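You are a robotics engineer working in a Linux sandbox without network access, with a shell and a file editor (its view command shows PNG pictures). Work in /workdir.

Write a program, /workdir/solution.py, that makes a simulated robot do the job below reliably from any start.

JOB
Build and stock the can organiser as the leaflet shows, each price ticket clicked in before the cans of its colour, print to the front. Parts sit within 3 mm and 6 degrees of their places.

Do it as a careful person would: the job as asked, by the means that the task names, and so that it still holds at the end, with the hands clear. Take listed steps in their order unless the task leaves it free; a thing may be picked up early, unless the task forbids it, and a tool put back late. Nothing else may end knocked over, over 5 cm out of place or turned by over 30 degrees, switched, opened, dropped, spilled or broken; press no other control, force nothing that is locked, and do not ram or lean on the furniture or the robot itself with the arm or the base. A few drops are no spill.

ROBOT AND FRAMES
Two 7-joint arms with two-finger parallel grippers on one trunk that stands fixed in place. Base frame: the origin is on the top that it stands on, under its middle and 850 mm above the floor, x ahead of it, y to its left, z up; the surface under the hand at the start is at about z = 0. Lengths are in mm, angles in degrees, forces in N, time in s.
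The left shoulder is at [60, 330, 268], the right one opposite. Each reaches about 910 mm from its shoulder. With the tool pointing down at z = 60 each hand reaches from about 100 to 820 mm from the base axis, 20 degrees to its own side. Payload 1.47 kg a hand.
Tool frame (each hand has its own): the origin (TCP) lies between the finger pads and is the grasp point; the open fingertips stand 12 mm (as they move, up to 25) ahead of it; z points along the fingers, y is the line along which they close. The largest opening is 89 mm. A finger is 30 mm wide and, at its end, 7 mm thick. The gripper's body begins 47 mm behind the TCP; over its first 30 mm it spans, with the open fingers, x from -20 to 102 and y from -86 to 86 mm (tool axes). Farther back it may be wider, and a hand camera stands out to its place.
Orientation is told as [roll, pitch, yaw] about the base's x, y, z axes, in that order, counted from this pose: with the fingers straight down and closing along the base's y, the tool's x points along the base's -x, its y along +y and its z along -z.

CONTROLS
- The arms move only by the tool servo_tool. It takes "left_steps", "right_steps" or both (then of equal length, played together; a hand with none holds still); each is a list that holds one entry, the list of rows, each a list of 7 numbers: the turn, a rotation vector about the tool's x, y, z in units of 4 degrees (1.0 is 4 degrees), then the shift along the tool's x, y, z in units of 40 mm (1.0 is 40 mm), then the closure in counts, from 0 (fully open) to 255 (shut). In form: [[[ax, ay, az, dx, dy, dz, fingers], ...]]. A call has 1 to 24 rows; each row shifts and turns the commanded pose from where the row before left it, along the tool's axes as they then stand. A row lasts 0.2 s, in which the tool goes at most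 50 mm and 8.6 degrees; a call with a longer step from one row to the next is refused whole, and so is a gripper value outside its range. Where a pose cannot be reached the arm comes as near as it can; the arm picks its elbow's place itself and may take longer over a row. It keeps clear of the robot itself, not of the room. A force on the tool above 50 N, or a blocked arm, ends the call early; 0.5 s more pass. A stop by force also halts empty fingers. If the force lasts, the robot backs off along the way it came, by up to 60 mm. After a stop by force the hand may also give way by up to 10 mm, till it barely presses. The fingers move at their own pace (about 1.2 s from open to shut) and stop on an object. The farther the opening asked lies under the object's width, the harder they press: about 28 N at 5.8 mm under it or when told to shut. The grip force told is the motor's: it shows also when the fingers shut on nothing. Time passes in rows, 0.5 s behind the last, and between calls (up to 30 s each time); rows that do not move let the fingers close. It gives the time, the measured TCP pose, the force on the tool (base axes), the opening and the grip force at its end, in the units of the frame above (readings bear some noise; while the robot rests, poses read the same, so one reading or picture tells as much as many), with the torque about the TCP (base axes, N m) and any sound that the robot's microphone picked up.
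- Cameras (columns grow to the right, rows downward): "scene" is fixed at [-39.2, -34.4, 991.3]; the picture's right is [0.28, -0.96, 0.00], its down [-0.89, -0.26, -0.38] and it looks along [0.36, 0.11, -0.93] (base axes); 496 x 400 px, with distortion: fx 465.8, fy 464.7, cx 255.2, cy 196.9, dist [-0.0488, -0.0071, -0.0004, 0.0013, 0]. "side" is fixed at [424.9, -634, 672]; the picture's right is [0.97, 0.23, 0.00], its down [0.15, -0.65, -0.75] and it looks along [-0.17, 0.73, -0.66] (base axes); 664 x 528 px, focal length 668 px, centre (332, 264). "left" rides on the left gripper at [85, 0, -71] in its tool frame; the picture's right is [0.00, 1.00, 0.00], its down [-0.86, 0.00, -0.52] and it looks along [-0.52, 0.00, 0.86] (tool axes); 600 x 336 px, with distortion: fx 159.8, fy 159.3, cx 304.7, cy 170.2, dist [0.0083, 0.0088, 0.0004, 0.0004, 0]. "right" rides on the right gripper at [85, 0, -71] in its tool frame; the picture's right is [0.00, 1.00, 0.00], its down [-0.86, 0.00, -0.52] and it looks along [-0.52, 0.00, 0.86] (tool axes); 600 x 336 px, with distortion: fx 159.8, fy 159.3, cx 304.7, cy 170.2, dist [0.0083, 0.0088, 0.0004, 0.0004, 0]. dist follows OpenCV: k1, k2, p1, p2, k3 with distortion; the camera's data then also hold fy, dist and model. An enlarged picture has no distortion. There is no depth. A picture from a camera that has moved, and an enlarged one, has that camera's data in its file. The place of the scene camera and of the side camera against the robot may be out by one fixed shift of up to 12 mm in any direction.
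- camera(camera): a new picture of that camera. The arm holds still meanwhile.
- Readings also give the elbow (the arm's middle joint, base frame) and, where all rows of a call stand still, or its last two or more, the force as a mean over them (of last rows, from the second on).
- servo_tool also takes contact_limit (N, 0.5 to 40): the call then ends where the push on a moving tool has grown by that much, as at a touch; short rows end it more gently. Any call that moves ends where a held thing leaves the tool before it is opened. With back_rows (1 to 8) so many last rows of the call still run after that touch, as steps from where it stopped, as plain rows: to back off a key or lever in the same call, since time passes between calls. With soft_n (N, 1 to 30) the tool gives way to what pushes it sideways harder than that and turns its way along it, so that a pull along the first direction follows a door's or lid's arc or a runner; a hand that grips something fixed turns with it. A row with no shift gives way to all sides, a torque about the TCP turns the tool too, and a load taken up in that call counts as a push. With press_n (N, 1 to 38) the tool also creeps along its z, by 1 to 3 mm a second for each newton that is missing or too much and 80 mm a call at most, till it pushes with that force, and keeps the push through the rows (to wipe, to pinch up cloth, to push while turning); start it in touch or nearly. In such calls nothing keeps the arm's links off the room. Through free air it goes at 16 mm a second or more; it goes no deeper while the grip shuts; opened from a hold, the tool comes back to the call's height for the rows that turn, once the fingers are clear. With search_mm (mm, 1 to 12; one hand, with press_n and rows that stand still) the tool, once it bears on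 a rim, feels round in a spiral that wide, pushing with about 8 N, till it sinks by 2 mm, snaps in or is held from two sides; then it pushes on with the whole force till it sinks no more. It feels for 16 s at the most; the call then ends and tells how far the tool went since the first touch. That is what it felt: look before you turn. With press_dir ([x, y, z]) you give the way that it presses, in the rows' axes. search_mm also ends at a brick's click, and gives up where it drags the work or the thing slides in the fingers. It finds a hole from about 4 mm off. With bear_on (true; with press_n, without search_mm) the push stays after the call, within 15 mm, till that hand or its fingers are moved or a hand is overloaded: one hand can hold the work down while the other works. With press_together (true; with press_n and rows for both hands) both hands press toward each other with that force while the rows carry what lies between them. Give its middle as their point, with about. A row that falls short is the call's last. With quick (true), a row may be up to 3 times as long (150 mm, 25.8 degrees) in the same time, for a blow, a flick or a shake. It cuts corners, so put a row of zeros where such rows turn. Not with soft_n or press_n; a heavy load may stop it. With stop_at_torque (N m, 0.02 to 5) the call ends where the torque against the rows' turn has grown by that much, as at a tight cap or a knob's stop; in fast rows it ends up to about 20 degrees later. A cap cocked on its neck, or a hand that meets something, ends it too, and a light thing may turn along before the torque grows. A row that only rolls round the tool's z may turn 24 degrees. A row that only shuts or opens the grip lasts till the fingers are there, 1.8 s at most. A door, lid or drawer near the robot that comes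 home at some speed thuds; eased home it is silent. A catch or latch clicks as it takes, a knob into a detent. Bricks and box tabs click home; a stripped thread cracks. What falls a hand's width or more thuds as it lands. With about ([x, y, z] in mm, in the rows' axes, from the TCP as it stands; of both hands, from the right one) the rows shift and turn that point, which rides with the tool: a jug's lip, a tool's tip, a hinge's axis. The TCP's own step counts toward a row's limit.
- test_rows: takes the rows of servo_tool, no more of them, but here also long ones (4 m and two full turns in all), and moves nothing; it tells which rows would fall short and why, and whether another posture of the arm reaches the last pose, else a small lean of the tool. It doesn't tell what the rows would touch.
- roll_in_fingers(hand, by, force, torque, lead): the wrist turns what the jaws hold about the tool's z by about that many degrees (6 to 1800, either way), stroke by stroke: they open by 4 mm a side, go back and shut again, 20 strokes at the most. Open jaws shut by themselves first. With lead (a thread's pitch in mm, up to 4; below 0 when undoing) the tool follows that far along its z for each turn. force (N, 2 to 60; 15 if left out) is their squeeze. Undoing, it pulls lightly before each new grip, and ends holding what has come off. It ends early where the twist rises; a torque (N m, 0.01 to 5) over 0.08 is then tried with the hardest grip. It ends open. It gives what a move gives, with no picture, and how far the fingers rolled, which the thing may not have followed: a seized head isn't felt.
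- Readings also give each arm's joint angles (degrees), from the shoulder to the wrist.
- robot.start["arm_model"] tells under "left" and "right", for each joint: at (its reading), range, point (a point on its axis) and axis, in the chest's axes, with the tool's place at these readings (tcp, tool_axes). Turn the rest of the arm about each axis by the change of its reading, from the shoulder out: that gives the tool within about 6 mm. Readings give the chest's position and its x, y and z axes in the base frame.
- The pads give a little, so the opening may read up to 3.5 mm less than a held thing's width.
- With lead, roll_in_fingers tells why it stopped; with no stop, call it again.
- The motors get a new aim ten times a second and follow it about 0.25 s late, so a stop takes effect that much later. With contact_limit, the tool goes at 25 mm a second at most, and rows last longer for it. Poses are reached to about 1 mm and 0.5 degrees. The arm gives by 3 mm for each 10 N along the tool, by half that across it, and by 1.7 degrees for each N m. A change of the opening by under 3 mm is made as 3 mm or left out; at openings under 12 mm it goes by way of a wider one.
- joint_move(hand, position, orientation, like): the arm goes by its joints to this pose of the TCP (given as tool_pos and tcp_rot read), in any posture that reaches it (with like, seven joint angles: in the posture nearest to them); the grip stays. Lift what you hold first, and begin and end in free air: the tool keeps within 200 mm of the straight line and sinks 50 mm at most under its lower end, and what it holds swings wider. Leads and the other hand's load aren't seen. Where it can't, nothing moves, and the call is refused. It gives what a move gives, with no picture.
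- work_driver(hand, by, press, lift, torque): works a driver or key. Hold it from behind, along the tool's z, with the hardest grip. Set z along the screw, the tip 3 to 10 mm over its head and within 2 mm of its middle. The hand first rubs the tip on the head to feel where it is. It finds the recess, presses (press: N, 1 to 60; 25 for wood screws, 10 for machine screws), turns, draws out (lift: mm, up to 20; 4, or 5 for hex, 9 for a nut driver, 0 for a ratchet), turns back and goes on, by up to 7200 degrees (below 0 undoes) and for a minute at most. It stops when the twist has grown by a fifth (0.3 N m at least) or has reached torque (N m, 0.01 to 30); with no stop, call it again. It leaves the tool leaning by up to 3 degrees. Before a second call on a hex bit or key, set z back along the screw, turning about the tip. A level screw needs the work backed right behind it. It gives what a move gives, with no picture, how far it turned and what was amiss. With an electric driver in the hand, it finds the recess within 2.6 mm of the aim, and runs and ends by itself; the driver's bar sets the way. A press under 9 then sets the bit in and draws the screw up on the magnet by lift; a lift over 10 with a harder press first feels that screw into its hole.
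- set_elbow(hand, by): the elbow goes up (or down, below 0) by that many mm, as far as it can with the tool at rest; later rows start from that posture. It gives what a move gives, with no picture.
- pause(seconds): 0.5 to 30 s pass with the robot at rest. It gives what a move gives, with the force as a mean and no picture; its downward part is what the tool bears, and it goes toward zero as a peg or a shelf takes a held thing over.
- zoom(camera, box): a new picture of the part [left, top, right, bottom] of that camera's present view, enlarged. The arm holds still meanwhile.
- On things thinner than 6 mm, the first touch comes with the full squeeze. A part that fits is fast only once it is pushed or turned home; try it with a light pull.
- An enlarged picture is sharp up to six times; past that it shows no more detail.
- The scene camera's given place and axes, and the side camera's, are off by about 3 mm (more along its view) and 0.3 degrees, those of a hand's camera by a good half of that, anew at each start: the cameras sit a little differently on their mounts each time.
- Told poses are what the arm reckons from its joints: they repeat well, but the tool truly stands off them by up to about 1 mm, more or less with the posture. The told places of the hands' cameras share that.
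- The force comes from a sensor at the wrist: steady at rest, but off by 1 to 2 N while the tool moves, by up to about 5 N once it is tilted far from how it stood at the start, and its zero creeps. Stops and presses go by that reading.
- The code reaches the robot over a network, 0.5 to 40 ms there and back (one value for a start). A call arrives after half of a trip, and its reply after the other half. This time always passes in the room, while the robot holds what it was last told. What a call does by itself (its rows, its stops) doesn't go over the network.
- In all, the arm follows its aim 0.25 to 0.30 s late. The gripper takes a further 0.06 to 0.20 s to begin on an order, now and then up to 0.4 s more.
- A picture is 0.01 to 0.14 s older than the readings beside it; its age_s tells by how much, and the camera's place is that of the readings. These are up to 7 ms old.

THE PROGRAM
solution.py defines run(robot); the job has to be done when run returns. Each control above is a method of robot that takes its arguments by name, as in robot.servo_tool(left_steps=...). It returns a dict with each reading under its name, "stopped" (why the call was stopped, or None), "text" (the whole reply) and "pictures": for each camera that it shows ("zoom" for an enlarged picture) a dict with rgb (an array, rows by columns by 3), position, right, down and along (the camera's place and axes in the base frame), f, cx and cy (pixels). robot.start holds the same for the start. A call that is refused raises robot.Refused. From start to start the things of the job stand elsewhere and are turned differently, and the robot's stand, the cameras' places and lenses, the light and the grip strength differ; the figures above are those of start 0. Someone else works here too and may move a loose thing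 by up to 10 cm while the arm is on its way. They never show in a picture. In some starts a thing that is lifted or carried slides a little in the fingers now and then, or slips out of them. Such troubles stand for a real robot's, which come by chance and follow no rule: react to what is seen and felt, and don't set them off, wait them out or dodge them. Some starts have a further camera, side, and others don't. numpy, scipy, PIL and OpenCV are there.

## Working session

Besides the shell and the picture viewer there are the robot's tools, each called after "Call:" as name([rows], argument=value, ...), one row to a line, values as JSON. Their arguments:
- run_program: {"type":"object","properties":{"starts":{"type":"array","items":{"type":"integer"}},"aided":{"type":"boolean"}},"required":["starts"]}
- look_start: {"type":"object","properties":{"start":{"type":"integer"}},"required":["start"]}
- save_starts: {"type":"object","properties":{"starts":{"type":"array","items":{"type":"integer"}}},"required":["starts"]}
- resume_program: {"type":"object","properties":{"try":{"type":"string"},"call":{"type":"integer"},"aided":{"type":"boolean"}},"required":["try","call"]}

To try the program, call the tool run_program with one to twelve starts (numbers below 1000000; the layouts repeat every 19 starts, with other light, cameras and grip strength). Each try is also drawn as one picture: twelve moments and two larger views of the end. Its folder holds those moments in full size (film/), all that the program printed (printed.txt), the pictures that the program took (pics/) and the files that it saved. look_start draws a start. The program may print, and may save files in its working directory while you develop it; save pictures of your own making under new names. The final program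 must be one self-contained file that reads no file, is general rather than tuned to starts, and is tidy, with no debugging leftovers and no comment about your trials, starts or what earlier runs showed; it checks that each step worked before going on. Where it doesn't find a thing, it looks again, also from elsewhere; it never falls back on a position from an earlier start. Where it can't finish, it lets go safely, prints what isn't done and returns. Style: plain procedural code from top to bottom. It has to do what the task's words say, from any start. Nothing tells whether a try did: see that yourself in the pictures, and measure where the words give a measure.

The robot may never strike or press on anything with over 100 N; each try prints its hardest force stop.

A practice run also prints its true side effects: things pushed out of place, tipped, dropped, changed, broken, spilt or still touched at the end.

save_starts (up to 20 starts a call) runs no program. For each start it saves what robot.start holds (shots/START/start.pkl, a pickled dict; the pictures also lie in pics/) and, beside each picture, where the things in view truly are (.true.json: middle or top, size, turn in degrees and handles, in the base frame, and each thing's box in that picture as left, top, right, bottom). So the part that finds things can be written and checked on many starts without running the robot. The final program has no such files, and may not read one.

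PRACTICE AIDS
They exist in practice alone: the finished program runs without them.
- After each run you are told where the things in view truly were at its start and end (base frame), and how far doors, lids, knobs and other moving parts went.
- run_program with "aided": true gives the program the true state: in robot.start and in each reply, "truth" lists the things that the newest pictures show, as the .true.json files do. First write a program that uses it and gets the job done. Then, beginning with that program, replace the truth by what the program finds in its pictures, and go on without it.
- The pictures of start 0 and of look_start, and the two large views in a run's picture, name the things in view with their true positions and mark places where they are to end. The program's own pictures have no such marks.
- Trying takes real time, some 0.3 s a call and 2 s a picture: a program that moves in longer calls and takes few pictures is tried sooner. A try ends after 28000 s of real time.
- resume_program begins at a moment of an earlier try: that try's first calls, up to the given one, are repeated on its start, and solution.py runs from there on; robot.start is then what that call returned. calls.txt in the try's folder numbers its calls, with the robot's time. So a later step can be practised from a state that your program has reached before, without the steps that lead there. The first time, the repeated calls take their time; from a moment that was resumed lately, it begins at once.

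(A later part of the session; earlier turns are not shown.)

```bash
cd /workdir && cat src/d_see.py
```

```text
# ---------------------------------------------------------------------------------------------
# Seeing

# How far a thing that stands level may be out, along and about its own axes.
LEVEL = (9, 9, 0, 0, 0, 9)


def camera_pose(picture):
    pose = shift(*picture["position"])
    pose[:3, :3] = np.transpose([picture["right"], picture["down"], picture["along"]])
    return pose


def as_view(picture, correction):
    """A picture with its colour cast and exposure evened out, and the camera that took it."""
    image = picture["rgb"].astype(np.float32)
    pixels = image.reshape(-1, 3)[::7] + 1
    cast = np.median(pixels / pixels.mean(1, keepdims=True), 0)
    image = image / cast
    return SimpleNamespace(image=(image / np.median(pixels.mean(1))).astype(np.float32),
                           pose=camera_pose(picture) @ correction, f=picture["f"],
                           centre=np.array([picture["cx"], picture["cy"]]), covers=[])


def project(view, points):
    seen = transform(inverse(view.pose), points)
    return seen[..., :2] / np.maximum(seen[..., 2:], 1e-3) * view.f + view.centre


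def sample(image, pixels):
    """The image's values at these places (rows by columns by 2), NaN outside of it."""
    pixels = np.clip(pixels, -99, 9999).astype(np.float32)
    return cv2.remap(image, pixels[..., 0], pixels[..., 1], cv2.INTER_LINEAR,
                     borderMode=cv2.BORDER_CONSTANT, borderValue=(np.nan,) * 3)


def hidden(view, points):
    """Which points have something known between them and the camera."""
    covered = np.zeros(len(points), bool)
    for item in view.covers:
        size = item.half + (item.radius, item.radius, 0)
        start = transform(item.inward, points)
        way = transform(item.inward, [view.pose[:3, 3]]) - start + 1e-9
        a, b = (-size - start) / way, (size - start) / way
        enter, leave = np.minimum(a, b).max(1), np.maximum(a, b).min(1)
        if item.radius > 0:
            pace = np.linalg.norm(way[:, :2], axis=1)
            nearest = -(start * way)[:, :2].sum(1) / pace ** 2
            miss = np.linalg.norm((start + nearest[:, None] * way)[:, :2], axis=1)
            chord = np.sqrt(np.maximum(item.radius ** 2 - miss ** 2, 0)) / pace
            enter, leave = np.maximum(enter, nearest - chord), np.minimum(leave, nearest + chord)
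        covered |= (np.maximum(enter, 0.01) < leave) & (enter < 1)
    return covered


def edge_points(corners, colour, spacing):
    """Points along a closed outline: each row holds the place, the direction, and the colour inside."""
    rows = []
    for a, b in zip(corners, np.roll(corners, -1, 0)):
        length = np.linalg.norm(b - a)
        count = int(max(length / spacing, 3))
        for share in (np.arange(count) + 1) / (count + 1):
            rows.append([*(a + share * (b - a)), *((b - a) / length), *TINTS[colour]])
    return np.array(rows)


def silhouette(view, pose, corners, colour, spacing):
    """Edge points round a convex body as this view shows it, in the body's frame."""
    pixels = project(view, transform(pose, corners)).astype(np.float32)
    hull = cv2.convexHull(pixels, clockwise=False, returnPoints=False)[:, 0]
    return edge_points(corners[hull], colour, spacing)


def rectangle(width, depth, z=0.0):
    """Corners in the order that the edge points of an outline seen from above need."""
    return np.array([(-1, -1, 0), (-1, 1, 0), (1, 1, 0), (1, -1, 0)]) * (width / 2, depth / 2, 0) + (0, 0, z)


def facing(view, pose):
    """How squarely the camera faces the front of a part, from -1 (its back) to 1."""
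    sight = transform(inverse(pose), [view.pose[:3, 3]])[0]
    return -sight[1] / np.linalg.norm(sight)


def part_edges(view, pose, kind, colour):
    """Edge points round a plate or ticket, with its tabs if it has fallen, and round its label."""
    width, thickness, height = SIZES[kind]
    cut = CORNER_CUTS[kind]
    corners = np.r_[rectangle(width, thickness), rectangle(width, thickness, height - cut),
                    rectangle(width - 2 * cut, thickness, height)]
    edges = silhouette(view, pose, corners, colour, 4)
    for tab in TABS[kind] if pose[2, 2] < 0.8 else ():
        corners = np.r_[rectangle(TAB_WIDTH, 4), rectangle(TAB_WIDTH, 4, -TAB_DEPTH)] + (tab, 0, 0)
        edges = np.r_[edges, silhouette(view, pose, corners, colour, 3)]
        edges = edges[(np.abs(edges[:, 0] - tab) > TAB_WIDTH / 2 + 1) | (np.abs(edges[:, 2]) > 0.5)]
    if kind == "ticket" and facing(view, pose) > 0.15:
        half, low, high = LABEL[0] / 2, LABEL[1], LABEL[2]
        label = np.insert([(-half, low), (-half, high), (half, high), (half, low)], 1, -thickness / 2, axis=1)
        return np.r_[edges, edge_points(label, "white", 3)]
    return edges


def base_edges(view, pose, slots):
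    body = np.r_[rectangle(*BASE_SIZE[:2]), rectangle(*BASE_SIZE[:2], -BASE_SIZE[2])]
    rows = [edge_points(transform(slot, rectangle(*SLOT_SIZE)), "black", 5) for slot in slots]
    return np.concatenate([silhouette(view, pose, body, "black", 10)] + rows)


def measure_edges(view, pose, edges, reach):
    """Find each edge point in the picture, up to so many mm from where the pose puts it.

    Returns the points that are in view, their normals in the picture, where they were found
    along these normals, and how distinct they are.
    """
    points = transform(pose, edges[:, :3])
    pixels = project(view, points)
    along = project(view, transform(pose, edges[:, :3] + edges[:, 3:6])) - pixels
    along /= np.linalg.norm(along, axis=1, keepdims=True) + 1e-9
    normals = along[:, ::-1] * (1, -1)
    scale = view.f / np.linalg.norm(pose[:3, 3] - view.pose[:3, 3])
    span = max(reach * scale, 2.0)
    offsets = np.arange(-np.ceil(span) - 2, np.ceil(span) + 2.1, 0.5)
    lines = pixels[:, None] + offsets[:, None] * normals[:, None]
    colours = sum(sample(view.image, lines + side * along[:, None]) for side in (-1, 0, 1)) / 3
    tint = (colours * edges[:, None, 6:]).sum(2)
    usable = np.isfinite(tint).all(1) & ~hidden(view, points)
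    if not usable.any():
        return edges[:0, :3], normals[:0], offsets[:0], offsets[:0]
    tint, brightness = tint[usable], colours[usable].mean(2)
    fall = cv2.GaussianBlur(tint[:, :-4] - tint[:, 4:], (5, 1), 1)
    offsets, rows = offsets[2:-2], np.arange(len(fall))
    best = np.argmax((fall * (1 - 0.5 * (offsets / offsets[-1]) ** 2))[:, 1:-1], 1) + 1
    before, peak, after = fall[rows, best - 1], fall[rows, best], fall[rows, best + 1]
    fine = np.clip(0.5 * (before - after) / np.minimum(before - 2 * peak + after, -1e-6), -1, 1)
    found = (pixels * normals).sum(1)[usable] + offsets[best] + 0.5 * fine
    contrast = peak / (brightness[rows, best + 2] + 0.15)
    return edges[usable, :3], normals[usable], found, np.clip((contrast - 0.04) / 0.12, 0, 1)


def edge_errors(view, pose, measured):
    points, normals, found, _ = measured
    return (project(view, transform(pose, points)) * normals).sum(1) - found


def fit_pose(views, pose, edges_of, doubt=LEVEL, reaches=(5, 2.5, 1.2)):
    """Shift and turn a pose until the edges lie on those in the pictures.

    The doubt says how far the pose may be out along and about each of its own axes.
    Returns the pose and the share of the edge points in view that agree with it.
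    """
    scale = np.mean([view.f / np.linalg.norm(pose[:3, 3] - view.pose[:3, 3]) for view in views])
    values, fitted = np.zeros(7), pose

    def errors_at(trial):
        return np.concatenate([edge_errors(view, trial, some) for view, some in zip(views, measured)])

    def residuals(trial):
        # The last unknown is how much blur and glare make the outline swell.
        errors = errors_at(pose @ nudge(trial[:6] * doubt)) / scale + 0.6 * np.tanh(trial[6] / 2)
        return np.r_[np.arcsinh(errors * 8 / reach) * reach / 8 * weights, 0.7 * trial]

    for reach in reaches:
        measured = [measure_edges(view, fitted, edges_of(view, fitted), reach) for view in views]
        weights = np.concatenate([some[3] for some in measured])
        if weights.sum() < 8:
            return pose, 0.0
        values = least_squares(residuals, values).x
        fitted = pose @ nudge(values[:6] * doubt)
    return fitted, np.mean((np.abs(errors_at(fitted)) < max(0.7 * scale, 0.8)) & (weights > 0.2))


def camera_correction(views, base, slots):
    """How a camera sits on its mount, from views of the base between which the hand has turned."""
    values = np.zeros(12)
    told = [view.pose for view in views]
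    for reach in (6, 3, 1.2):
        pose = base @ nudge(values[6:])
        measured = [measure_edges(view, pose, base_edges(view, pose, slots), reach) for view in views]

        def residuals(trial):
            errors = [trial * (0.3, 0.3, 0.3, 3, 3, 3, 0, 0, 3, 3, 3, 0)]
            for view, start, some in zip(views, told, measured):
                view.pose = start @ nudge(trial[:6])
                errors.append(edge_errors(view, base @ nudge(trial[6:]), some) * some[3])
            return np.concatenate(errors)

        values = least_squares(residuals, values, loss="soft_l1", f_scale=reach / 4).x
    return nudge(values[:6])


def carried(pose, edges):
    return np.c_[transform(pose, edges[:, :3]), edges[:, 3:6] @ pose[:3, :3].T, edges[:, 6:]]


def top_edges(kind, colour):
    """Edge points round the top face of a plate or ticket."""
    width, thickness, height = SIZES[kind]
    return edge_points(rectangle(width - 2 * CORNER_CUTS[kind], thickness, height), colour, 3)


def rim_edges(radii):
    """Edge points on circles round the lid of a can."""
    return np.array([(radius * np.cos(angle), radius * np.sin(angle), SIZES["can"][2],
                      np.sin(angle), -np.cos(angle), 0, *TINTS["white"])
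                     for radius in radii for angle in np.radians(np.arange(0, 360, 3))])


def search(view, edges, middle, radius, yaws=(0,), count=1, grain=2.0, lines=False):
    """The upright poses round a middle at which these level edges match the picture best, with scores.

    With lines, it does not matter which side of an edge is the brighter one.
    """
    def directions(x, y):
        return np.stack([x * x - y * y, 2 * x * y] if lines else [x, y], -1)

    extent = int(np.linalg.norm(edges[:, :2], axis=1).max() / grain) + 2
    span = int(radius / grain)
    grid = np.arange(-span - extent, span + extent + 1) * grain
    plane = np.dstack([*np.meshgrid(grid, grid), np.zeros((len(grid),) * 2)]) + middle
    blur = max(0.3 * grain * view.f / np.linalg.norm(view.pose[:3, 3] - middle), 0.7)
    smooth = cv2.GaussianBlur(view.image, (0, 0), blur)
    layers = []
    for level in np.unique(edges[:, [2, 6, 7, 8]], axis=0):
        colours = sample(smooth, project(view, plane + (0, 0, level[0])))
        tint = (colours @ level[1:]).astype(np.float32)
        x, y = cv2.Sobel(tint, -1, 1, 0) / 4, cv2.Sobel(tint, -1, 0, 1) / 4
        size = np.hypot(x, y) + (0.04 + 0.1 * colours.mean(2)) * (0.25 if lines else 1)
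        slope = np.nan_to_num(directions(x / size, y / size))
        layers.append((slope, edges[(edges[:, [2, 6, 7, 8]] == level).all(1)]))
    scores = np.zeros((len(yaws), 2 * span + 1, 2 * span + 1), np.float32)
    for score, yaw in zip(scores, yaws):
        for slope, some in layers:
            some = carried(turn("z", yaw), some)
            columns, rows = np.round(some[:, :2].T / grain).astype(int) + extent
            stencil = np.zeros((2 * extent + 1, 2 * extent + 1, 2), np.float32)
            np.add.at(stencil, (rows, columns), directions(some[:, 4], -some[:, 3]))
            score += cv2.matchTemplate(slope, stencil, cv2.TM_CCORR) / len(edges)
    best, found = scores.max(0), []
    for _ in range(count):
        row, column = np.unravel_index(np.argmax(best), best.shape)
        place = middle + grain * np.array([column - span, row - span, 0])
        found.append((upright(*place, yaws[np.argmax(scores[:, row, column])]), best[row, column]))
        best[max(row - 12, 0):row + 13, max(column - 12, 0):column + 13] = -1
    return found


def fit_can(view, pose, reach=6):
    """Find a standing can by its lid, whose pull tab also tells how it is turned. Returns pose and score."""
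    rim = rim_edges(RIM_RADII)
    lid = np.r_[rim, edge_points(rectangle(*PULL_TAB[0]) + PULL_TAB[1], "white", 0.2)]
    (pose, _), = search(view, rim, pose[:3, 3], reach, grain=0.4, lines=True)
    (pose, _), = search(view, lid, pose[:3, 3], 3, np.arange(0, 360, 4), grain=0.6, lines=True)
    return search(view, lid, pose[:3, 3], 1.3, yaw_of(pose) + np.arange(-4, 5), grain=0.3, lines=True)[0]


def surface_colours(view, pose, points, normals):
    """The colours at those points of a body's surface that face the camera."""
    world = transform(pose, points)
    sight = view.pose[:3, 3] - world
    in_front = (sight * (normals @ pose[:3, :3].T)).sum(1) > 0.12 * np.linalg.norm(sight, axis=1)
    colours = sample(view.image, project(view, world)[None])[0]
    return colours[in_front & np.isfinite(colours).all(1) & ~hidden(view, world)]


def can_colour(view, pose):
    """The colour of a can's shoulder and side, or None if it is none of the three."""
    rings = ((25.3, 103, 0.5), (26.5, 97, 0), (26.5, 88, 0), (26.5, 78, 0), (26.5, 68, 0))
    rows = np.array([(r * np.cos(a), r * np.sin(a), z, np.cos(a), np.sin(a), up)
                     for r, z, up in rings for a in np.radians(np.arange(0, 360, 6))])
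    colours = surface_colours(view, pose, rows[:, :3], rows[:, 3:])
    if len(colours) < 15:
        return None
    warmth = (colours[:, 0] - colours[:, 2]) / (colours.sum(1) + 0.3)
    low, high = np.percentile(warmth, (30, 70))
    view.note = (round(low, 2), round(high, 2), round(np.percentile(colours.mean(1), 30), 2), len(colours))  # DEV
    if high > 0.12:
        return "orange"
    if low < -0.08:
        return "blue"
    return "black" if np.percentile(colours.mean(1), 30) < 0.6 else None


def ticket_colour(view, pose):
    """The colour of a ticket's top, or None if that is hidden."""
    top = np.array([(x, y, SIZES["ticket"][2]) for x in range(-18, 19, 2) for y in (-1, 0, 1)])
    colours = surface_colours(view, pose, top, np.tile((0, 0, 1), (len(top), 1)))
    if len(colours) < 15:
        return None
    warmth = np.median((colours[:, 0] - colours[:, 2]) / (colours.sum(1) + 0.3))
    view.note = (warmth, np.median(colours))  # DEV
    return "orange" if warmth > 0.12 else "blue" if warmth < -0.1 else "black"


def shows_print(view, pose):
    """Whether the face of a ticket that the camera sees bears the white price label."""
    side = -np.sign(facing(view, pose))
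    points = np.array([(x, 4 * side, z) for x in range(-18, 19, 2) for z in range(8, 25, 2)])
    top = np.array([(x, 0, SIZES["ticket"][2]) for x in range(-18, 19, 2)])
    face = surface_colours(view, pose, points, np.tile((0, side, 0), (len(points), 1)))
    edge = surface_colours(view, pose, top, np.tile((0, 0, 1), (len(top), 1)))
    if len(face) < 30 or len(edge) < 5 or abs(facing(view, pose)) < 0.15:
        return None
    view.note = (np.percentile(face.min(1), 70), np.median(edge.min(1)))  # DEV
    return np.percentile(face.min(1), 70) > 1.5 * np.median(edge.min(1))


def look(cell, camera, pose=None, size=None):
    """An enlarged view that takes in a box standing on a pose, or else all that the camera sees."""
    lens = cell.robot.start["pictures"][camera]
    frame = np.array(lens["rgb"].shape[1::-1])
    low, high = np.zeros(2), frame
    if camera in HANDS:
        call(cell, "pause", seconds=0.5)
    if pose is not None:
        mount = tool_pose(cell, camera) @ cell.mounts[camera] if camera in HANDS else camera_pose(lens)
        sight = SimpleNamespace(pose=mount, f=lens["f"], centre=(lens["cx"], lens["cy"]))
        corners = transform(pose, np.r_[rectangle(*size[:2]), rectangle(*size)])
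        pixels = np.clip(project(sight, corners), 0, frame)
        half = max(np.max(np.ptp(pixels, axis=0) / frame), 0.17) * frame / 2
        middle = np.clip((pixels.min(0) + pixels.max(0)) / 2, half, frame - half)
        low, high = middle - half, middle + half
    reply = call(cell, "zoom", camera=camera, box=[int(value) for value in (*low, *high)])
    view = as_view(reply["pictures"]["zoom"], cell.corrections.get(camera, np.eye(4)))
    view.calibrated = camera in cell.corrections
    for hand in HANDS:
        tool, gap = tool_pose(cell, hand), reading(cell, hand, "finger_gap")
        view.covers += [block(tool @ shift(0, side * (gap / 2 + 8), -50), (30, 15, 50 + fingertip(gap)))
                        for side in (-1, 1)] + [block(tool @ shift(z=-200), (44, 120, 160))]
    view.covers += [part_block(part, -3 if part.kind == "can" else -1) for part in cell.parts]
    return view


def group_edges(view, pose, members):
    """Edge points of several parts, each given with its pose in the frame of the group."""
    return np.concatenate([np.zeros((0, 9))] + [
        carried(local, part_edges(view, pose @ local, part.kind, part.colour)) for part, local in members])


def empty_slots(cell):
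    taken = [part.step for part in cell.parts]
    return [seat_pose(np.eye(4), step) @ shift(tab)
            for step, (kind, *_) in enumerate(LEAFLET) if step not in taken for tab in TABS[kind]]


def fit_base(cell, view, pose, reaches=(5, 2.5, 1.2)):
    """Fit the base, with the plates that stand in it."""
    members = [(part, seat_pose(np.eye(4), part.step)) for part in cell.parts
               if part.step is not None and part.kind != "can"]

    def edges_of(_, trial):
        return np.r_[base_edges(view, trial, empty_slots(cell)), group_edges(view, trial, members)]

    level = upright(*pose[:2, 3], BASE_SIZE[2], yaw_of(pose))
    pose, _ = fit_pose([view], level, edges_of, reaches=reaches[:2])
    # Until a camera has been calibrated, it may be out along its line of sight.
    pose, share = fit_pose([view], pose, edges_of, (9, 9, 0 if view.calibrated else 1.5, 0, 0, 9), reaches[1:])
    return upright(*pose[:2, 3], BASE_SIZE[2], yaw_of(pose)), share


def fit_parts(view, pose, parts, doubt=LEVEL, reaches=(5, 2.5, 1.2)):
    """Fit parts that keep their places to each other. Returns the move that does it, and the share."""
    members = [(part, inverse(pose) @ part.pose) for part in parts]
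    fitted, share = fit_pose([view], pose, lambda _, trial: group_edges(view, trial, members), doubt, reaches)
    return fitted @ inverse(pose), share


def fit_freely(views, part, pose, reaches, doubt=(6, 6, 6, 12, 12, 12)):
    """Fit a part that may lie in any way to several views. Returns the pose and the share."""
    middle = shift(z=SIZES[part.kind][2] / 2)

    def edges_of(view, trial):
        return carried(inverse(middle), part_edges(view, trial @ inverse(middle), part.kind, part.colour))

    fitted, share = fit_pose(views, pose @ middle, edges_of, doubt, reaches)
    return fitted @ inverse(middle), share


def slope_field(views, colour, twins, axes):
    """At each point of a grid, the way in which the views show the colour to grow, leaving out its twins."""
    grid = np.stack(np.meshgrid(*axes, indexing="ij"), -1)
    field = np.zeros(grid.shape, np.float32)
    for view in views:
        image = cv2.GaussianBlur(view.image, (0, 0), 1.5)
        for twin in twins:
            width, thickness, height = np.add(SIZES[twin.kind], (3, 3, 1.5))
            corners = transform(twin.pose, np.r_[rectangle(width, thickness), rectangle(width, thickness, height)])
            cv2.fillConvexPoly(image, cv2.convexHull(project(view, corners).astype(np.int32)), (np.nan,) * 3)
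        colours = sample(image, project(view, grid).reshape(len(grid), -1, 2)).reshape(grid.shape)
        tint = colours @ TINTS[colour]
        slope = np.stack(np.gradient(tint if colour == "black" else np.maximum(tint, 0)), -1)
        size = np.linalg.norm(slope, axis=3) + 0.02 + 0.05 * colours.mean(3)
        field += np.nan_to_num(slope / size[..., None]) / len(views)
    return field


def search_freely(views, part, twins, middle, radius=130, grain=2.5):
    """Poses round a middle at which the outline of a plate or ticket, lying in any way, matches the views."""
    low = np.r_[middle[:2] - radius, -5]
    axes = [np.arange(start, start + span, grain) for start, span in zip(low, (2 * radius, 2 * radius, 115))]
    sharp = slope_field(views, part.colour, twins, axes)
    centre = shift(z=SIZES[part.kind][2] / 2)
    edges = carried(inverse(centre), edge_points(profile(part.kind), part.colour, SIZES[part.kind][0] / 7))
    inward = np.cross(edges[:, 3:6], (0, 1, 0))

    def scores(poses, field):
        places = np.clip((transform(poses, edges[:, :3]) - low) / grain + 0.5, 0, np.subtract(field.shape[:3], 1))
        slopes = field[tuple(np.moveaxis(places.astype(int), 2, 0))]
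        return ((slopes @ poses[:, :3, :3]) * inward).sum(2).mean(1)

    def scatter(count, distance, degrees):
        moves = np.tile(np.eye(4), (count, 1, 1))
        moves[:, :3, :3] = Rotation.from_rotvec(np.radians(rng.normal(0, degrees, (count, 3)))).as_matrix()
        moves[:, :3, 3] = rng.normal(0, distance, (count, 3))
        return moves

    # Many random poses on the top or a carrier: nearly flat, on a side edge, or anyhow. The best are improved.
    rng = np.random.default_rng(0)
    yaws = np.array([turn("z", yaw) for yaw in range(360)])[rng.integers(0, 360, 70000)]
    poses = np.concatenate([yaws @ lie @ scatter(len(yaws), 0, spread)
                            for lie, spread in ((turn("x", 90), 9), (turn("y", 90), 2), (np.eye(4), 150))])
    poses[:, 2, 3] = rng.uniform(0, 22, len(poses)) - transform(poses, edges[:, :3])[..., 2].min(1)
    poses[:, :2, 3] = middle[:2] + rng.uniform(-radius, radius, (len(poses), 2)) * 0.85
    for count, blur in ((6000, 4), (3000, 3), (1500, 2.5), (800, 2), (500, 1.5), (400, 1)):
        field = gaussian_filter(sharp, np.array([blur, blur, blur, 0]) / grain)
        poses = poses[np.argsort(-scores(poses, field))[:count]]
        for _ in range(4):
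            trials = np.r_[poses, np.tile(poses, (5, 1, 1)) @ scatter(5 * count, 0.6 * blur, 1.6 * blur)]
            poses = trials[scores(trials, field).reshape(6, count).argmax(0) * count + np.arange(count)]
    found = []
    for pose in poses[np.argsort(-scores(poses, sharp))]:
        if all(apart(pose, item)[0] > 6 or pose[:3, 2] @ item[:3, 2] < 0.96 for item in found):
            found.append(pose)
    return [pose @ inverse(centre) for pose in found[:6]]


def spot_part(cell, views, part, middle):
    """The pose in which these views show a plate or ticket round a middle, however it lies, or None."""
    poses = search_freely(views, part, [item for item in cell.parts if item.colour == part.colour], middle)
    for view, z in zip(views, (CARRIER_TOP, CARRIER_TOP + TAB_DEPTH) * 2):
        standing = search(view, top_edges(part.kind, part.colour), np.r_[middle[:2], z], 130, range(0, 180, 3), 5)
        poses += [pose for pose, _ in standing if all(apart(pose, item.pose)[0] > 22 for item in cell.parts)][:2]
    spins = (0, 180) if part.kind == "ticket" else (0,)
    fits = [fit_freely(views, part, pose @ turn("z", spin), (2, 1.2))
            for pose in poses + [part.pose] for spin in spins]
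    fits.sort(key=lambda fit: -fit[1])
    fits += [fit_freely(views, part, pose, (5, 2.5, 1.2)) for pose in [fit[0] for fit in fits[:4]] + [part.pose]]
    pose, share = max((fit for fit in fits if all(apart(fit[0], item.pose)[0] > 12 for item in cell.parts)),
                      key=lambda fit: fit[1], default=(None, 0))
    log(cell, "spotted", part.kind, part.colour, pose, share, "tilt", np.degrees(np.arccos(pose[2, 2])), truth(cell, part, pose), [fit[1] for fit in fits])  # DEV
    return pose if share > 0.48 else None


def spot_can(cell, views, part, middle):
    """The pose in which these views show a standing can round a middle, or None."""
    rim, best, highest = rim_edges(RIM_RADII[::2]), None, 0.25
    for view, z in product(views[:2], (0, CARRIER_TOP)):
        for pose, _ in search(view, rim, np.r_[middle[:2], z], 130, count=8, grain=1.5, lines=True):
            colours = [can_colour(some, pose) for some in views]
            if colours.count(part.colour) > 1 and all(apart(pose, item.pose)[0] > 24 for item in cell.parts):
                score = np.mean([search(some, rim, pose[:3, 3], 2, grain=1, lines=True)[0][1] for some in views])
                log(cell, "can spotted", pose, score, colours, verbose=True)  # DEV
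                if score > highest:
                    best, highest = pose, score
    return best
```

```bash
cd /workdir && sed -n 1,360p src/e_job.py
```

```text
# ---------------------------------------------------------------------------------------------
# Finding the things

def new_part(kind, colour, pose):
    return SimpleNamespace(kind=kind, colour=colour, pose=pose, step=None)


def move_base(cell, pose):
    """Note a new pose of the base, and of all that stands in it."""
    for part in cell.parts:
        if part.step is not None:
            part.pose = pose @ inverse(cell.base) @ part.pose
    cell.base = pose


def views_over(cell, point, size, height=330, ahead=30):
    """Views from above of a place, one after the other, each from elsewhere."""
    for hand in sorted(HANDS, key=lambda name: np.linalg.norm(point - SHOULDERS[name])):
        for side in (0, 180, 90, -90):
            poses = [upright(*point[:2], height, side + yaw) @ shift(ahead + x) @ DOWN
                     for yaw in (0, 30, -30) for x in (0, -30, 40)]
            if hover(cell, hand, poses):
                yield hand, look(cell, hand, shift(*point), size)


def find_rack(cell):
    """Find the rack with the plates. It also tells where the furniture stands."""
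    slots = [(kind, colour, upright(x, y, 0, yaw)) for kind, colour, x, y, yaw in RACK_SLOTS]
    edges = np.concatenate([carried(slot, top_edges(kind, colour)) for kind, colour, slot in slots])
    middle = np.array([330, 380, CARRIER_TOP])
    for camera in ("right", "left", "scene"):
        view = look(cell, camera, shift(*middle), (420, 600, 60))
        for pose, _ in search(view, edges, middle, 200, np.arange(-12, 13, 2), 2):
            parts = [new_part(kind, colour, pose @ slot) for kind, colour, slot in slots]
            view.covers += [part_block(part, -1) for part in parts]
            move, share = fit_parts(view, pose, parts)
            del view.covers[-len(parts):]
            log(cell, "rack", camera, move @ pose, share)  # DEV
            if share > 0.5:
                cell.parts += [new_part(part.kind, part.colour, move @ part.pose) for part in parts]
                cell.anchor = (move @ pose)[:3, 3] * (1, 1, 0)
                return
    raise RuntimeError("the rack with the plates was not found")


def spot_base(cell, view, middle, radius):
    """Look for the base in one view, however it is turned. Returns whether it was there."""
    slots = [edge_points(transform(slot, rectangle(*SLOT_SIZE)), "black", 4) for slot in empty_slots(cell)]
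    tops = [carried(seat_pose(np.eye(4), part.step), top_edges(part.kind, part.colour))
            for part in cell.parts if part.step is not None]
    edges = np.concatenate([edge_points(rectangle(*BASE_SIZE[:2]), "black", 8)] + slots + tops)
    fits = [fit_base(cell, view, pose) for pose, _ in search(view, edges, middle, radius, np.arange(0, 360, 2), 3)]
    pose, share = max(fits, key=lambda fit: fit[1])
    log(cell, "base spotted", pose, [fit[1] for fit in fits])  # DEV
    if share > 0.55:
        move_base(cell, pose)
    return share > 0.55


def find_base(cell):
    middle = cell.anchor + (-20, -250, 0) if cell.base is None else cell.base[:3, 3] * (1, 1, 0)
    middle, size = middle + (0, 0, BASE_SIZE[2]), (400, 400, 0)
    if not spot_base(cell, look(cell, cell.active, shift(*middle), size), middle, 150):
        if not any(spot_base(cell, view, middle, 170) for _, view in views_over(cell, middle, size)):
            raise RuntimeError("the base was not found")


def calibrate(cell, hand):
    """Learn how a hand's camera sits on its mount, from two views of the base."""
    views, yaws = [], np.arange(0, 360, 30)
    for _ in range(4):
        poses = [upright(*cell.base[:2, 3], 200, yaw) @ shift(out) @ DOWN for yaw in yaws for out in (20, -20)]
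        if not hover(cell, hand, poses):
            break
        view = look(cell, hand, cell.base, (*BASE_SIZE[:2], 0))
        pose, share = fit_base(cell, view, cell.base, (9, 3, 1.2))
        log(cell, "calibration view", hand, pose, share)  # DEV
        if share < 0.6 or views and apart(pose, cell.base)[0] > 8:
            views = []
            find_base(cell)
            continue
        move_base(cell, pose)
        views.append(view)
        if len(views) == 2:
            cell.corrections[hand] = camera_correction(views, cell.base, empty_slots(cell))
            log(cell, "correction", cell.corrections[hand][:3, 3], apart(np.eye(4), cell.corrections[hand])[1])  # DEV
            return
        now = yaw_of(tool_pose(cell, hand) @ DOWN)
        yaws = [yaw for yaw in range(0, 360, 30) if abs(wrapped(yaw - now)) > 110]


def missing(cell, kind):
    """The colours of the parts of a kind whose whereabouts are not known."""
    colours = [step[1] for step in LEAFLET if step[0] == kind]
    for part in cell.parts:
        if part.kind == kind:
            colours.remove(part.colour)
    return colours


def confirm(cell, hand, part):
    """Zoom in on a place where a can or ticket seems to stand, and note it if one does."""
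    width, _, height = SIZES[part.kind]
    ball = transform(part.pose, [(0, 0, height)])[None], np.array([10])
    if gaps(obstacles(cell), *ball).min() < -5:
        return
    view = look(cell, hand, part.pose, (width + 20, width + 20, height))
    if part.kind == "can":
        part.pose, score = fit_can(view, part.pose)
        found, colour = score > 0.26, can_colour(view, part.pose)
    else:
        move, score = fit_parts(view, part.pose, [part])
        part.pose = move @ part.pose
        found, colour = score > 0.55, ticket_colour(view, part.pose)
    log(cell, "  confirm", part.kind, part.colour, part.pose, score, colour, getattr(view, "note", None))  # DEV
    if found and colour in missing(cell, part.kind) and part.colour in (colour, None):
        cell.parts.append(new_part(part.kind, colour, part.pose))


def find_stock(cell):
    """Find the cans and tickets whose whereabouts are not known."""
    middle = cell.anchor + (-10, -514, CARRIER_TOP)
    for hand, view in views_over(cell, middle + (0, 0, 50), (270, 270, 0)):
        for pose, score in search(view, rim_edges(RIM_RADII[::2]), middle, 220, count=10, grain=1.5, lines=True):
            if missing(cell, "can") and score > 0.3:
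                confirm(cell, hand, new_part("can", None, pose))
        for colour in ("orange", "blue", "black"):
            if colour not in missing(cell, "ticket"):
                continue
            in_row = [part.pose @ shift(side * TICKET_PITCH) for part in cell.parts for side in (1, -1)
                      if part.kind == "ticket" and part.step is None and colour == "black"]
            spotted = search(view, top_edges("ticket", colour), middle - (95, 0, 0), 130, np.arange(-180, 0, 4), 3)
            for pose in in_row + [pose for pose, _ in spotted]:
                if colour in missing(cell, "ticket"):
                    confirm(cell, hand, new_part("ticket", colour, pose))
        if len(cell.parts) == len(LEAFLET):
            return
    raise RuntimeError("not all cans and tickets were found")


def survey(cell):
    """Find all the things of the job, and calibrate both hand cameras."""
    raised = cell.aim["right"].copy()
    raised[[0, 2], 3] = 380, 370
    servo(cell, "right", (raised, 45))
    find_rack(cell)
    cell.rest = {hand: rest_posture(cell, hand) for hand in HANDS}
    find_base(cell)
    calibrate(cell, "right")
    find_stock(cell)
    calibrate(cell, "left")


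def follow_carrier(cell, view, part, radius=0):
    """Note how the rack or the tray that a part came in has moved, by what still stands in it."""
    kinds = PLATES if part.kind in PLATES else ("can", "ticket")
    group = [item for item in cell.parts if item.kind in kinds and item.step is None and stands(item)]
    members = [item for item in group if item.kind != "can"]
    if not members:
        return
    middle = shift(*np.mean([item.pose[:2, 3] for item in members], 0), CARRIER_TOP)
    move, share = fit_parts(view, middle, members)
    if share < 0.4 and radius:
        tops = [carried(levelled(inverse(middle) @ item.pose), top_edges(item.kind, item.colour))
                for item in members]
        (pose, _), = search(view, np.concatenate(tops), middle[:3, 3], radius, range(-60, 61, 2))
        moved = [new_part(item.kind, item.colour, pose @ inverse(middle) @ item.pose) for item in members]
        move, share = fit_parts(imagine(view, covers=[part_block(item, -1) for item in moved]), pose, moved)
        move = move @ pose @ inverse(middle)
    log(cell, "  carrier", apart(move @ middle, middle), share, verbose=not radius)  # DEV
    if share > 0.5:
        for item in [item for item in group if item is not part] + [part]:
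            item.pose = move @ item.pose
        cell.vacated = [(kind, move @ slot if kind in kinds else slot) for kind, slot in cell.vacated]


def find_again(cell, part, last=None):
    """Look from several sides for a part that has gone from its place, or fell on its way from there."""
    log(cell, "LOST", part.kind, part.colour, part.pose, last, cell.heard)  # DEV
    cell.parts = [item for item in cell.parts if item is not part]
    if last is None:
        for _, view in islice(views_over(cell, part.pose[:3, 3], (440, 440, 60)), 1):
            follow_carrier(cell, view, part, 130)
    first = part.pose[:2, 3]
    last = first if last is None else last[:2]
    places = list(np.linspace(last, first, int(np.ceil(np.linalg.norm(last - first) / 150)) + 1))
    spot, level, height = (spot_can, 110, 330) if part.kind == "can" else (spot_part, CARRIER_TOP, 240)
    for place in places + [last + step for step in ((0, 150), (0, -150), (-130, 0), (130, 0))]:
        middle = np.r_[place, level]
        views = [view for _, view in islice(views_over(cell, middle, (260, 260, 40), height, -30), 4)]
        pose = spot(cell, views, part, middle) if len(views) > 1 else None
        if pose is not None:
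            part.pose = pose
            cell.parts.append(part)
            return
    raise RuntimeError(f"a {part.colour} {part.kind} was not found again")


def measure_part(view, part):
    """Where a view shows a part that is about where it should be, or None."""
    if part.kind == "can":
        pose, share = fit_can(view, part.pose)
        view.share = share  # DEV
        return pose if share > 0.28 else None
    if not stands(part):
        pose, share = fit_freely([view], part, part.pose, (2.5, 1.2), (1, 1, 1, 0.5, 0.5, 0.5))
        view.share = share  # DEV
        return pose if share > 0.45 else None
    # A plate may lean either way in its slot.
    fits = [fit_freely([view], part, levelled(part.pose) @ turn("x", lean), (5, 2.5, 1.2), (9, 9, 0, 3, 0, 9))
            for lean in ((0,) if part.kind == "ticket" else (0, 4.5, -4.5))]
    pose, share = fits[0] if fits[0][1] > 0.9 else max(fits, key=lambda fit: fit[1])
    view.share = share  # DEV
    return pose if share > 0.55 else None


def see_part(cell, part):
    """Measure a part afresh from above. Returns whether it is still about where it was."""
    width, _, height = SIZES[part.kind]
    depth = 150 if "stop" in part.kind and stands(part) and part.step is None else 60
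    view = look(cell, cell.active, part.pose, (width + 30, depth, height))
    if part.kind in PLATES and stands(part) and part.step is None:
        follow_carrier(cell, view, part)
    pose = measure_part(view, part)
    log(cell, "  seen", pose, view.share, pose is not None and apart(pose, part.pose), pose is not None and tilt_of(pose), truth(cell, part, pose))  # DEV
    if pose is None:
        return False
    part.pose = pose
    if part.kind == "ticket" and shows_print(view, pose) not in (facing(view, pose) > 0, None):
        part.pose = pose @ turn("z", 180)
        log(cell, "PRINT FLIPPED")  # DEV
    return True


def see_base(cell):
    """Measure the base afresh from above. Returns whether it is still about where it was."""
    view = look(cell, cell.active, cell.base, (*BASE_SIZE[:2], 60))
    pose, share = fit_base(cell, view, cell.base)
    log(cell, "  base", pose, "moved", apart(pose, cell.base), share, verbose=share > 0.6)  # DEV
    if share > 0.45:
        move_base(cell, pose)
    return share > 0.45


# ---------------------------------------------------------------------------------------------
# Handling one part

def shut_on(cell, hand, width):
    """Shut the fingers. Returns whether they have met something of this width."""
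    # The fingertips advance as they close, so they go all the way only once they have met it.
    for gap in (width - 9, 0):
        set_fingers(cell, hand, gap)
        log(cell, "  grip", reading(cell, hand, "finger_gap"), reading(cell, hand, "contact_force"), verbose=True)  # DEV
        if abs(reading(cell, hand, "finger_gap") - width) > (2.5 if width < 9 else 4):
            return False
    return True


def come_down(cell, hand, goal, clear, beyond):
    """Come down to a pose, feeling the way over the last stretch and a little beyond.

    Returns how far short of the pose that ended, or None if the arm could not follow.
    """
    way = way_in(goal)
    near = shift(*way * clear) @ goal
    height = max(cell.aim[hand][2, 3] - near[2, 3], 0)
    stopped = (servo(cell, hand, (shift(z=height) @ near, 20), (near, 35))
               or servo(cell, hand, (shift(*way * -beyond) @ goal, 4), contact_limit=7))
    if not stopped and apart(tool_pose(cell, hand), cell.aim[hand])[0] > 3 + beyond:
        log(cell, "FELL SHORT", tool_pose(cell, hand), cell.aim[hand])  # DEV
        return None
    return (tool_pose(cell, hand) - goal)[:3, 3] @ way


def rise(cell, hand, height, way=(0, 0, 1)):
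    start = cell.aim[hand]
    clear = shift(*np.multiply(way, 14)) @ start
    return servo(cell, hand, (clear, 7), (shift(z=height - 14) @ clear, 35))


def press_down(cell, hand, rows, **options):
    down = tool_pose(cell, hand)[:3, :3].T @ (0, 0, -1)
    stopped = servo_rows(cell, hand, np.zeros((rows, 6)), press_dir=down.tolist(), **options)
    cell.aim[hand] = tool_pose(cell, hand)
    log(cell, "   pressed", options, cell.aim[hand][:3, 3], reading(cell, hand, "contact_force"), cell.heard)  # DEV
    return stopped or ""


def grip(cell, plan):
    """Take hold of a part. Returns whether the fingers have it."""
    hand, part, width = plan.hand, plan.part, grip_width(plan.part.kind, plan.grasp)
    take_turn(cell, hand)
    set_fingers(cell, hand, open_gap(width))
    if not arrive(cell, hand, plan.posture):
        return False
    before, over = part.pose, cell.aim[hand]
    if not see_part(cell, part):
        if part.step is None:
            find_again(cell, part)
        else:
            find_base(cell)
        return False
    if part.kind == "can":
        plan.grasp = turn("z", yaw_of(before) - yaw_of(part.pose)) @ plan.grasp
    elif apart(before, part.pose)[1] > 15:
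        return False
    goal = grasp_frame(part) @ plan.grasp
    # To pinch a fallen part by its edges, the fingertips first feel for the ground beside it.
    by_edges = width > 9 and not stands(part)
    above = come_down(cell, hand, goal, 36, 6 * by_edges)
    log(cell, "  reached", above, reading(cell, hand, "contact_force"), verbose=stands(part))  # DEV
    if above is not None and above < 3:
        if by_edges:
            servo(cell, hand, (shift(*way_in(goal) * 1.2) @ tool_pose(cell, hand), 3))
        if shut_on(cell, hand, width):
            missed = (inverse(goal) @ tool_pose(cell, hand))[:3, 3] * (1, 0, 1)
            cell.held[hand] = held_part(part, plan.grasp @ shift(*missed))
            return True
    log(cell, "GRIP FAILED", above, tool_pose(cell, hand), reading(cell, hand, "finger_gap"))  # DEV
    if above is None or not stands(part):
        cell.failed[hand].append(plan.posture)
    set_fingers(cell, hand, open_gap(width))
    rise(cell, hand, over[2, 3] - cell.aim[hand][2, 3], way_in(goal))
    return False


def let_go(cell, hand):
    """Take the weight off the hand, open it, and rise."""
    held = cell.held[hand]
    if reading(cell, hand, "contact_force")[2] > 1.5:
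        eased = cell.aim[hand].copy()
        eased[2, 3] = tool_pose(cell, hand)[2, 3] + 0.5
        servo(cell, hand, (eased, 5))
    log(cell, "  let go", reading(cell, hand, "contact_force"), verbose=True)  # DEV
    set_fingers(cell, hand, release_gap(held.width))
    cell.held[hand] = None
    rise(cell, hand, carry_height(cell, held.part))


def hand_over(cell, seat):
    """Pass the held part to the other hand, which takes it by a better grasp."""
    giver, taker = active_first(cell)
    held, plan = cell.held[giver], plan_hand_over(cell, seat)
    if plan is None:
        raise RuntimeError(f"no hand can bring the {held.part.kind} to its place")
    taking = held_part(held.part, plan.grasp)
    set_fingers(cell, taker, open_gap(taking.width))
    offered = plan.pose @ inverse(held.in_hand)
    if not arrive(cell, giver, plan.postures[giver]) or servo(cell, giver, (offered, 20)):
        return
    goal = held.part.pose @ plan.grasp
    if holds(cell, giver) and arrive(cell, taker, plan.postures[taker]):
        if not servo(cell, taker, (goal @ shift(z=-40), 15)):
            servo(cell, taker, (goal, 4), contact_limit=7)
        log(cell, "  taker", (inverse(goal) @ tool_pose(cell, taker))[:3, 3], truth(cell, held.part))  # DEV
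        if apart(tool_pose(cell, taker), goal)[0] < 3 and shut_on(cell, taker, taking.width):
            cell.held, cell.active = {giver: None, taker: taking}, taker
        empty = other(cell.active)
```

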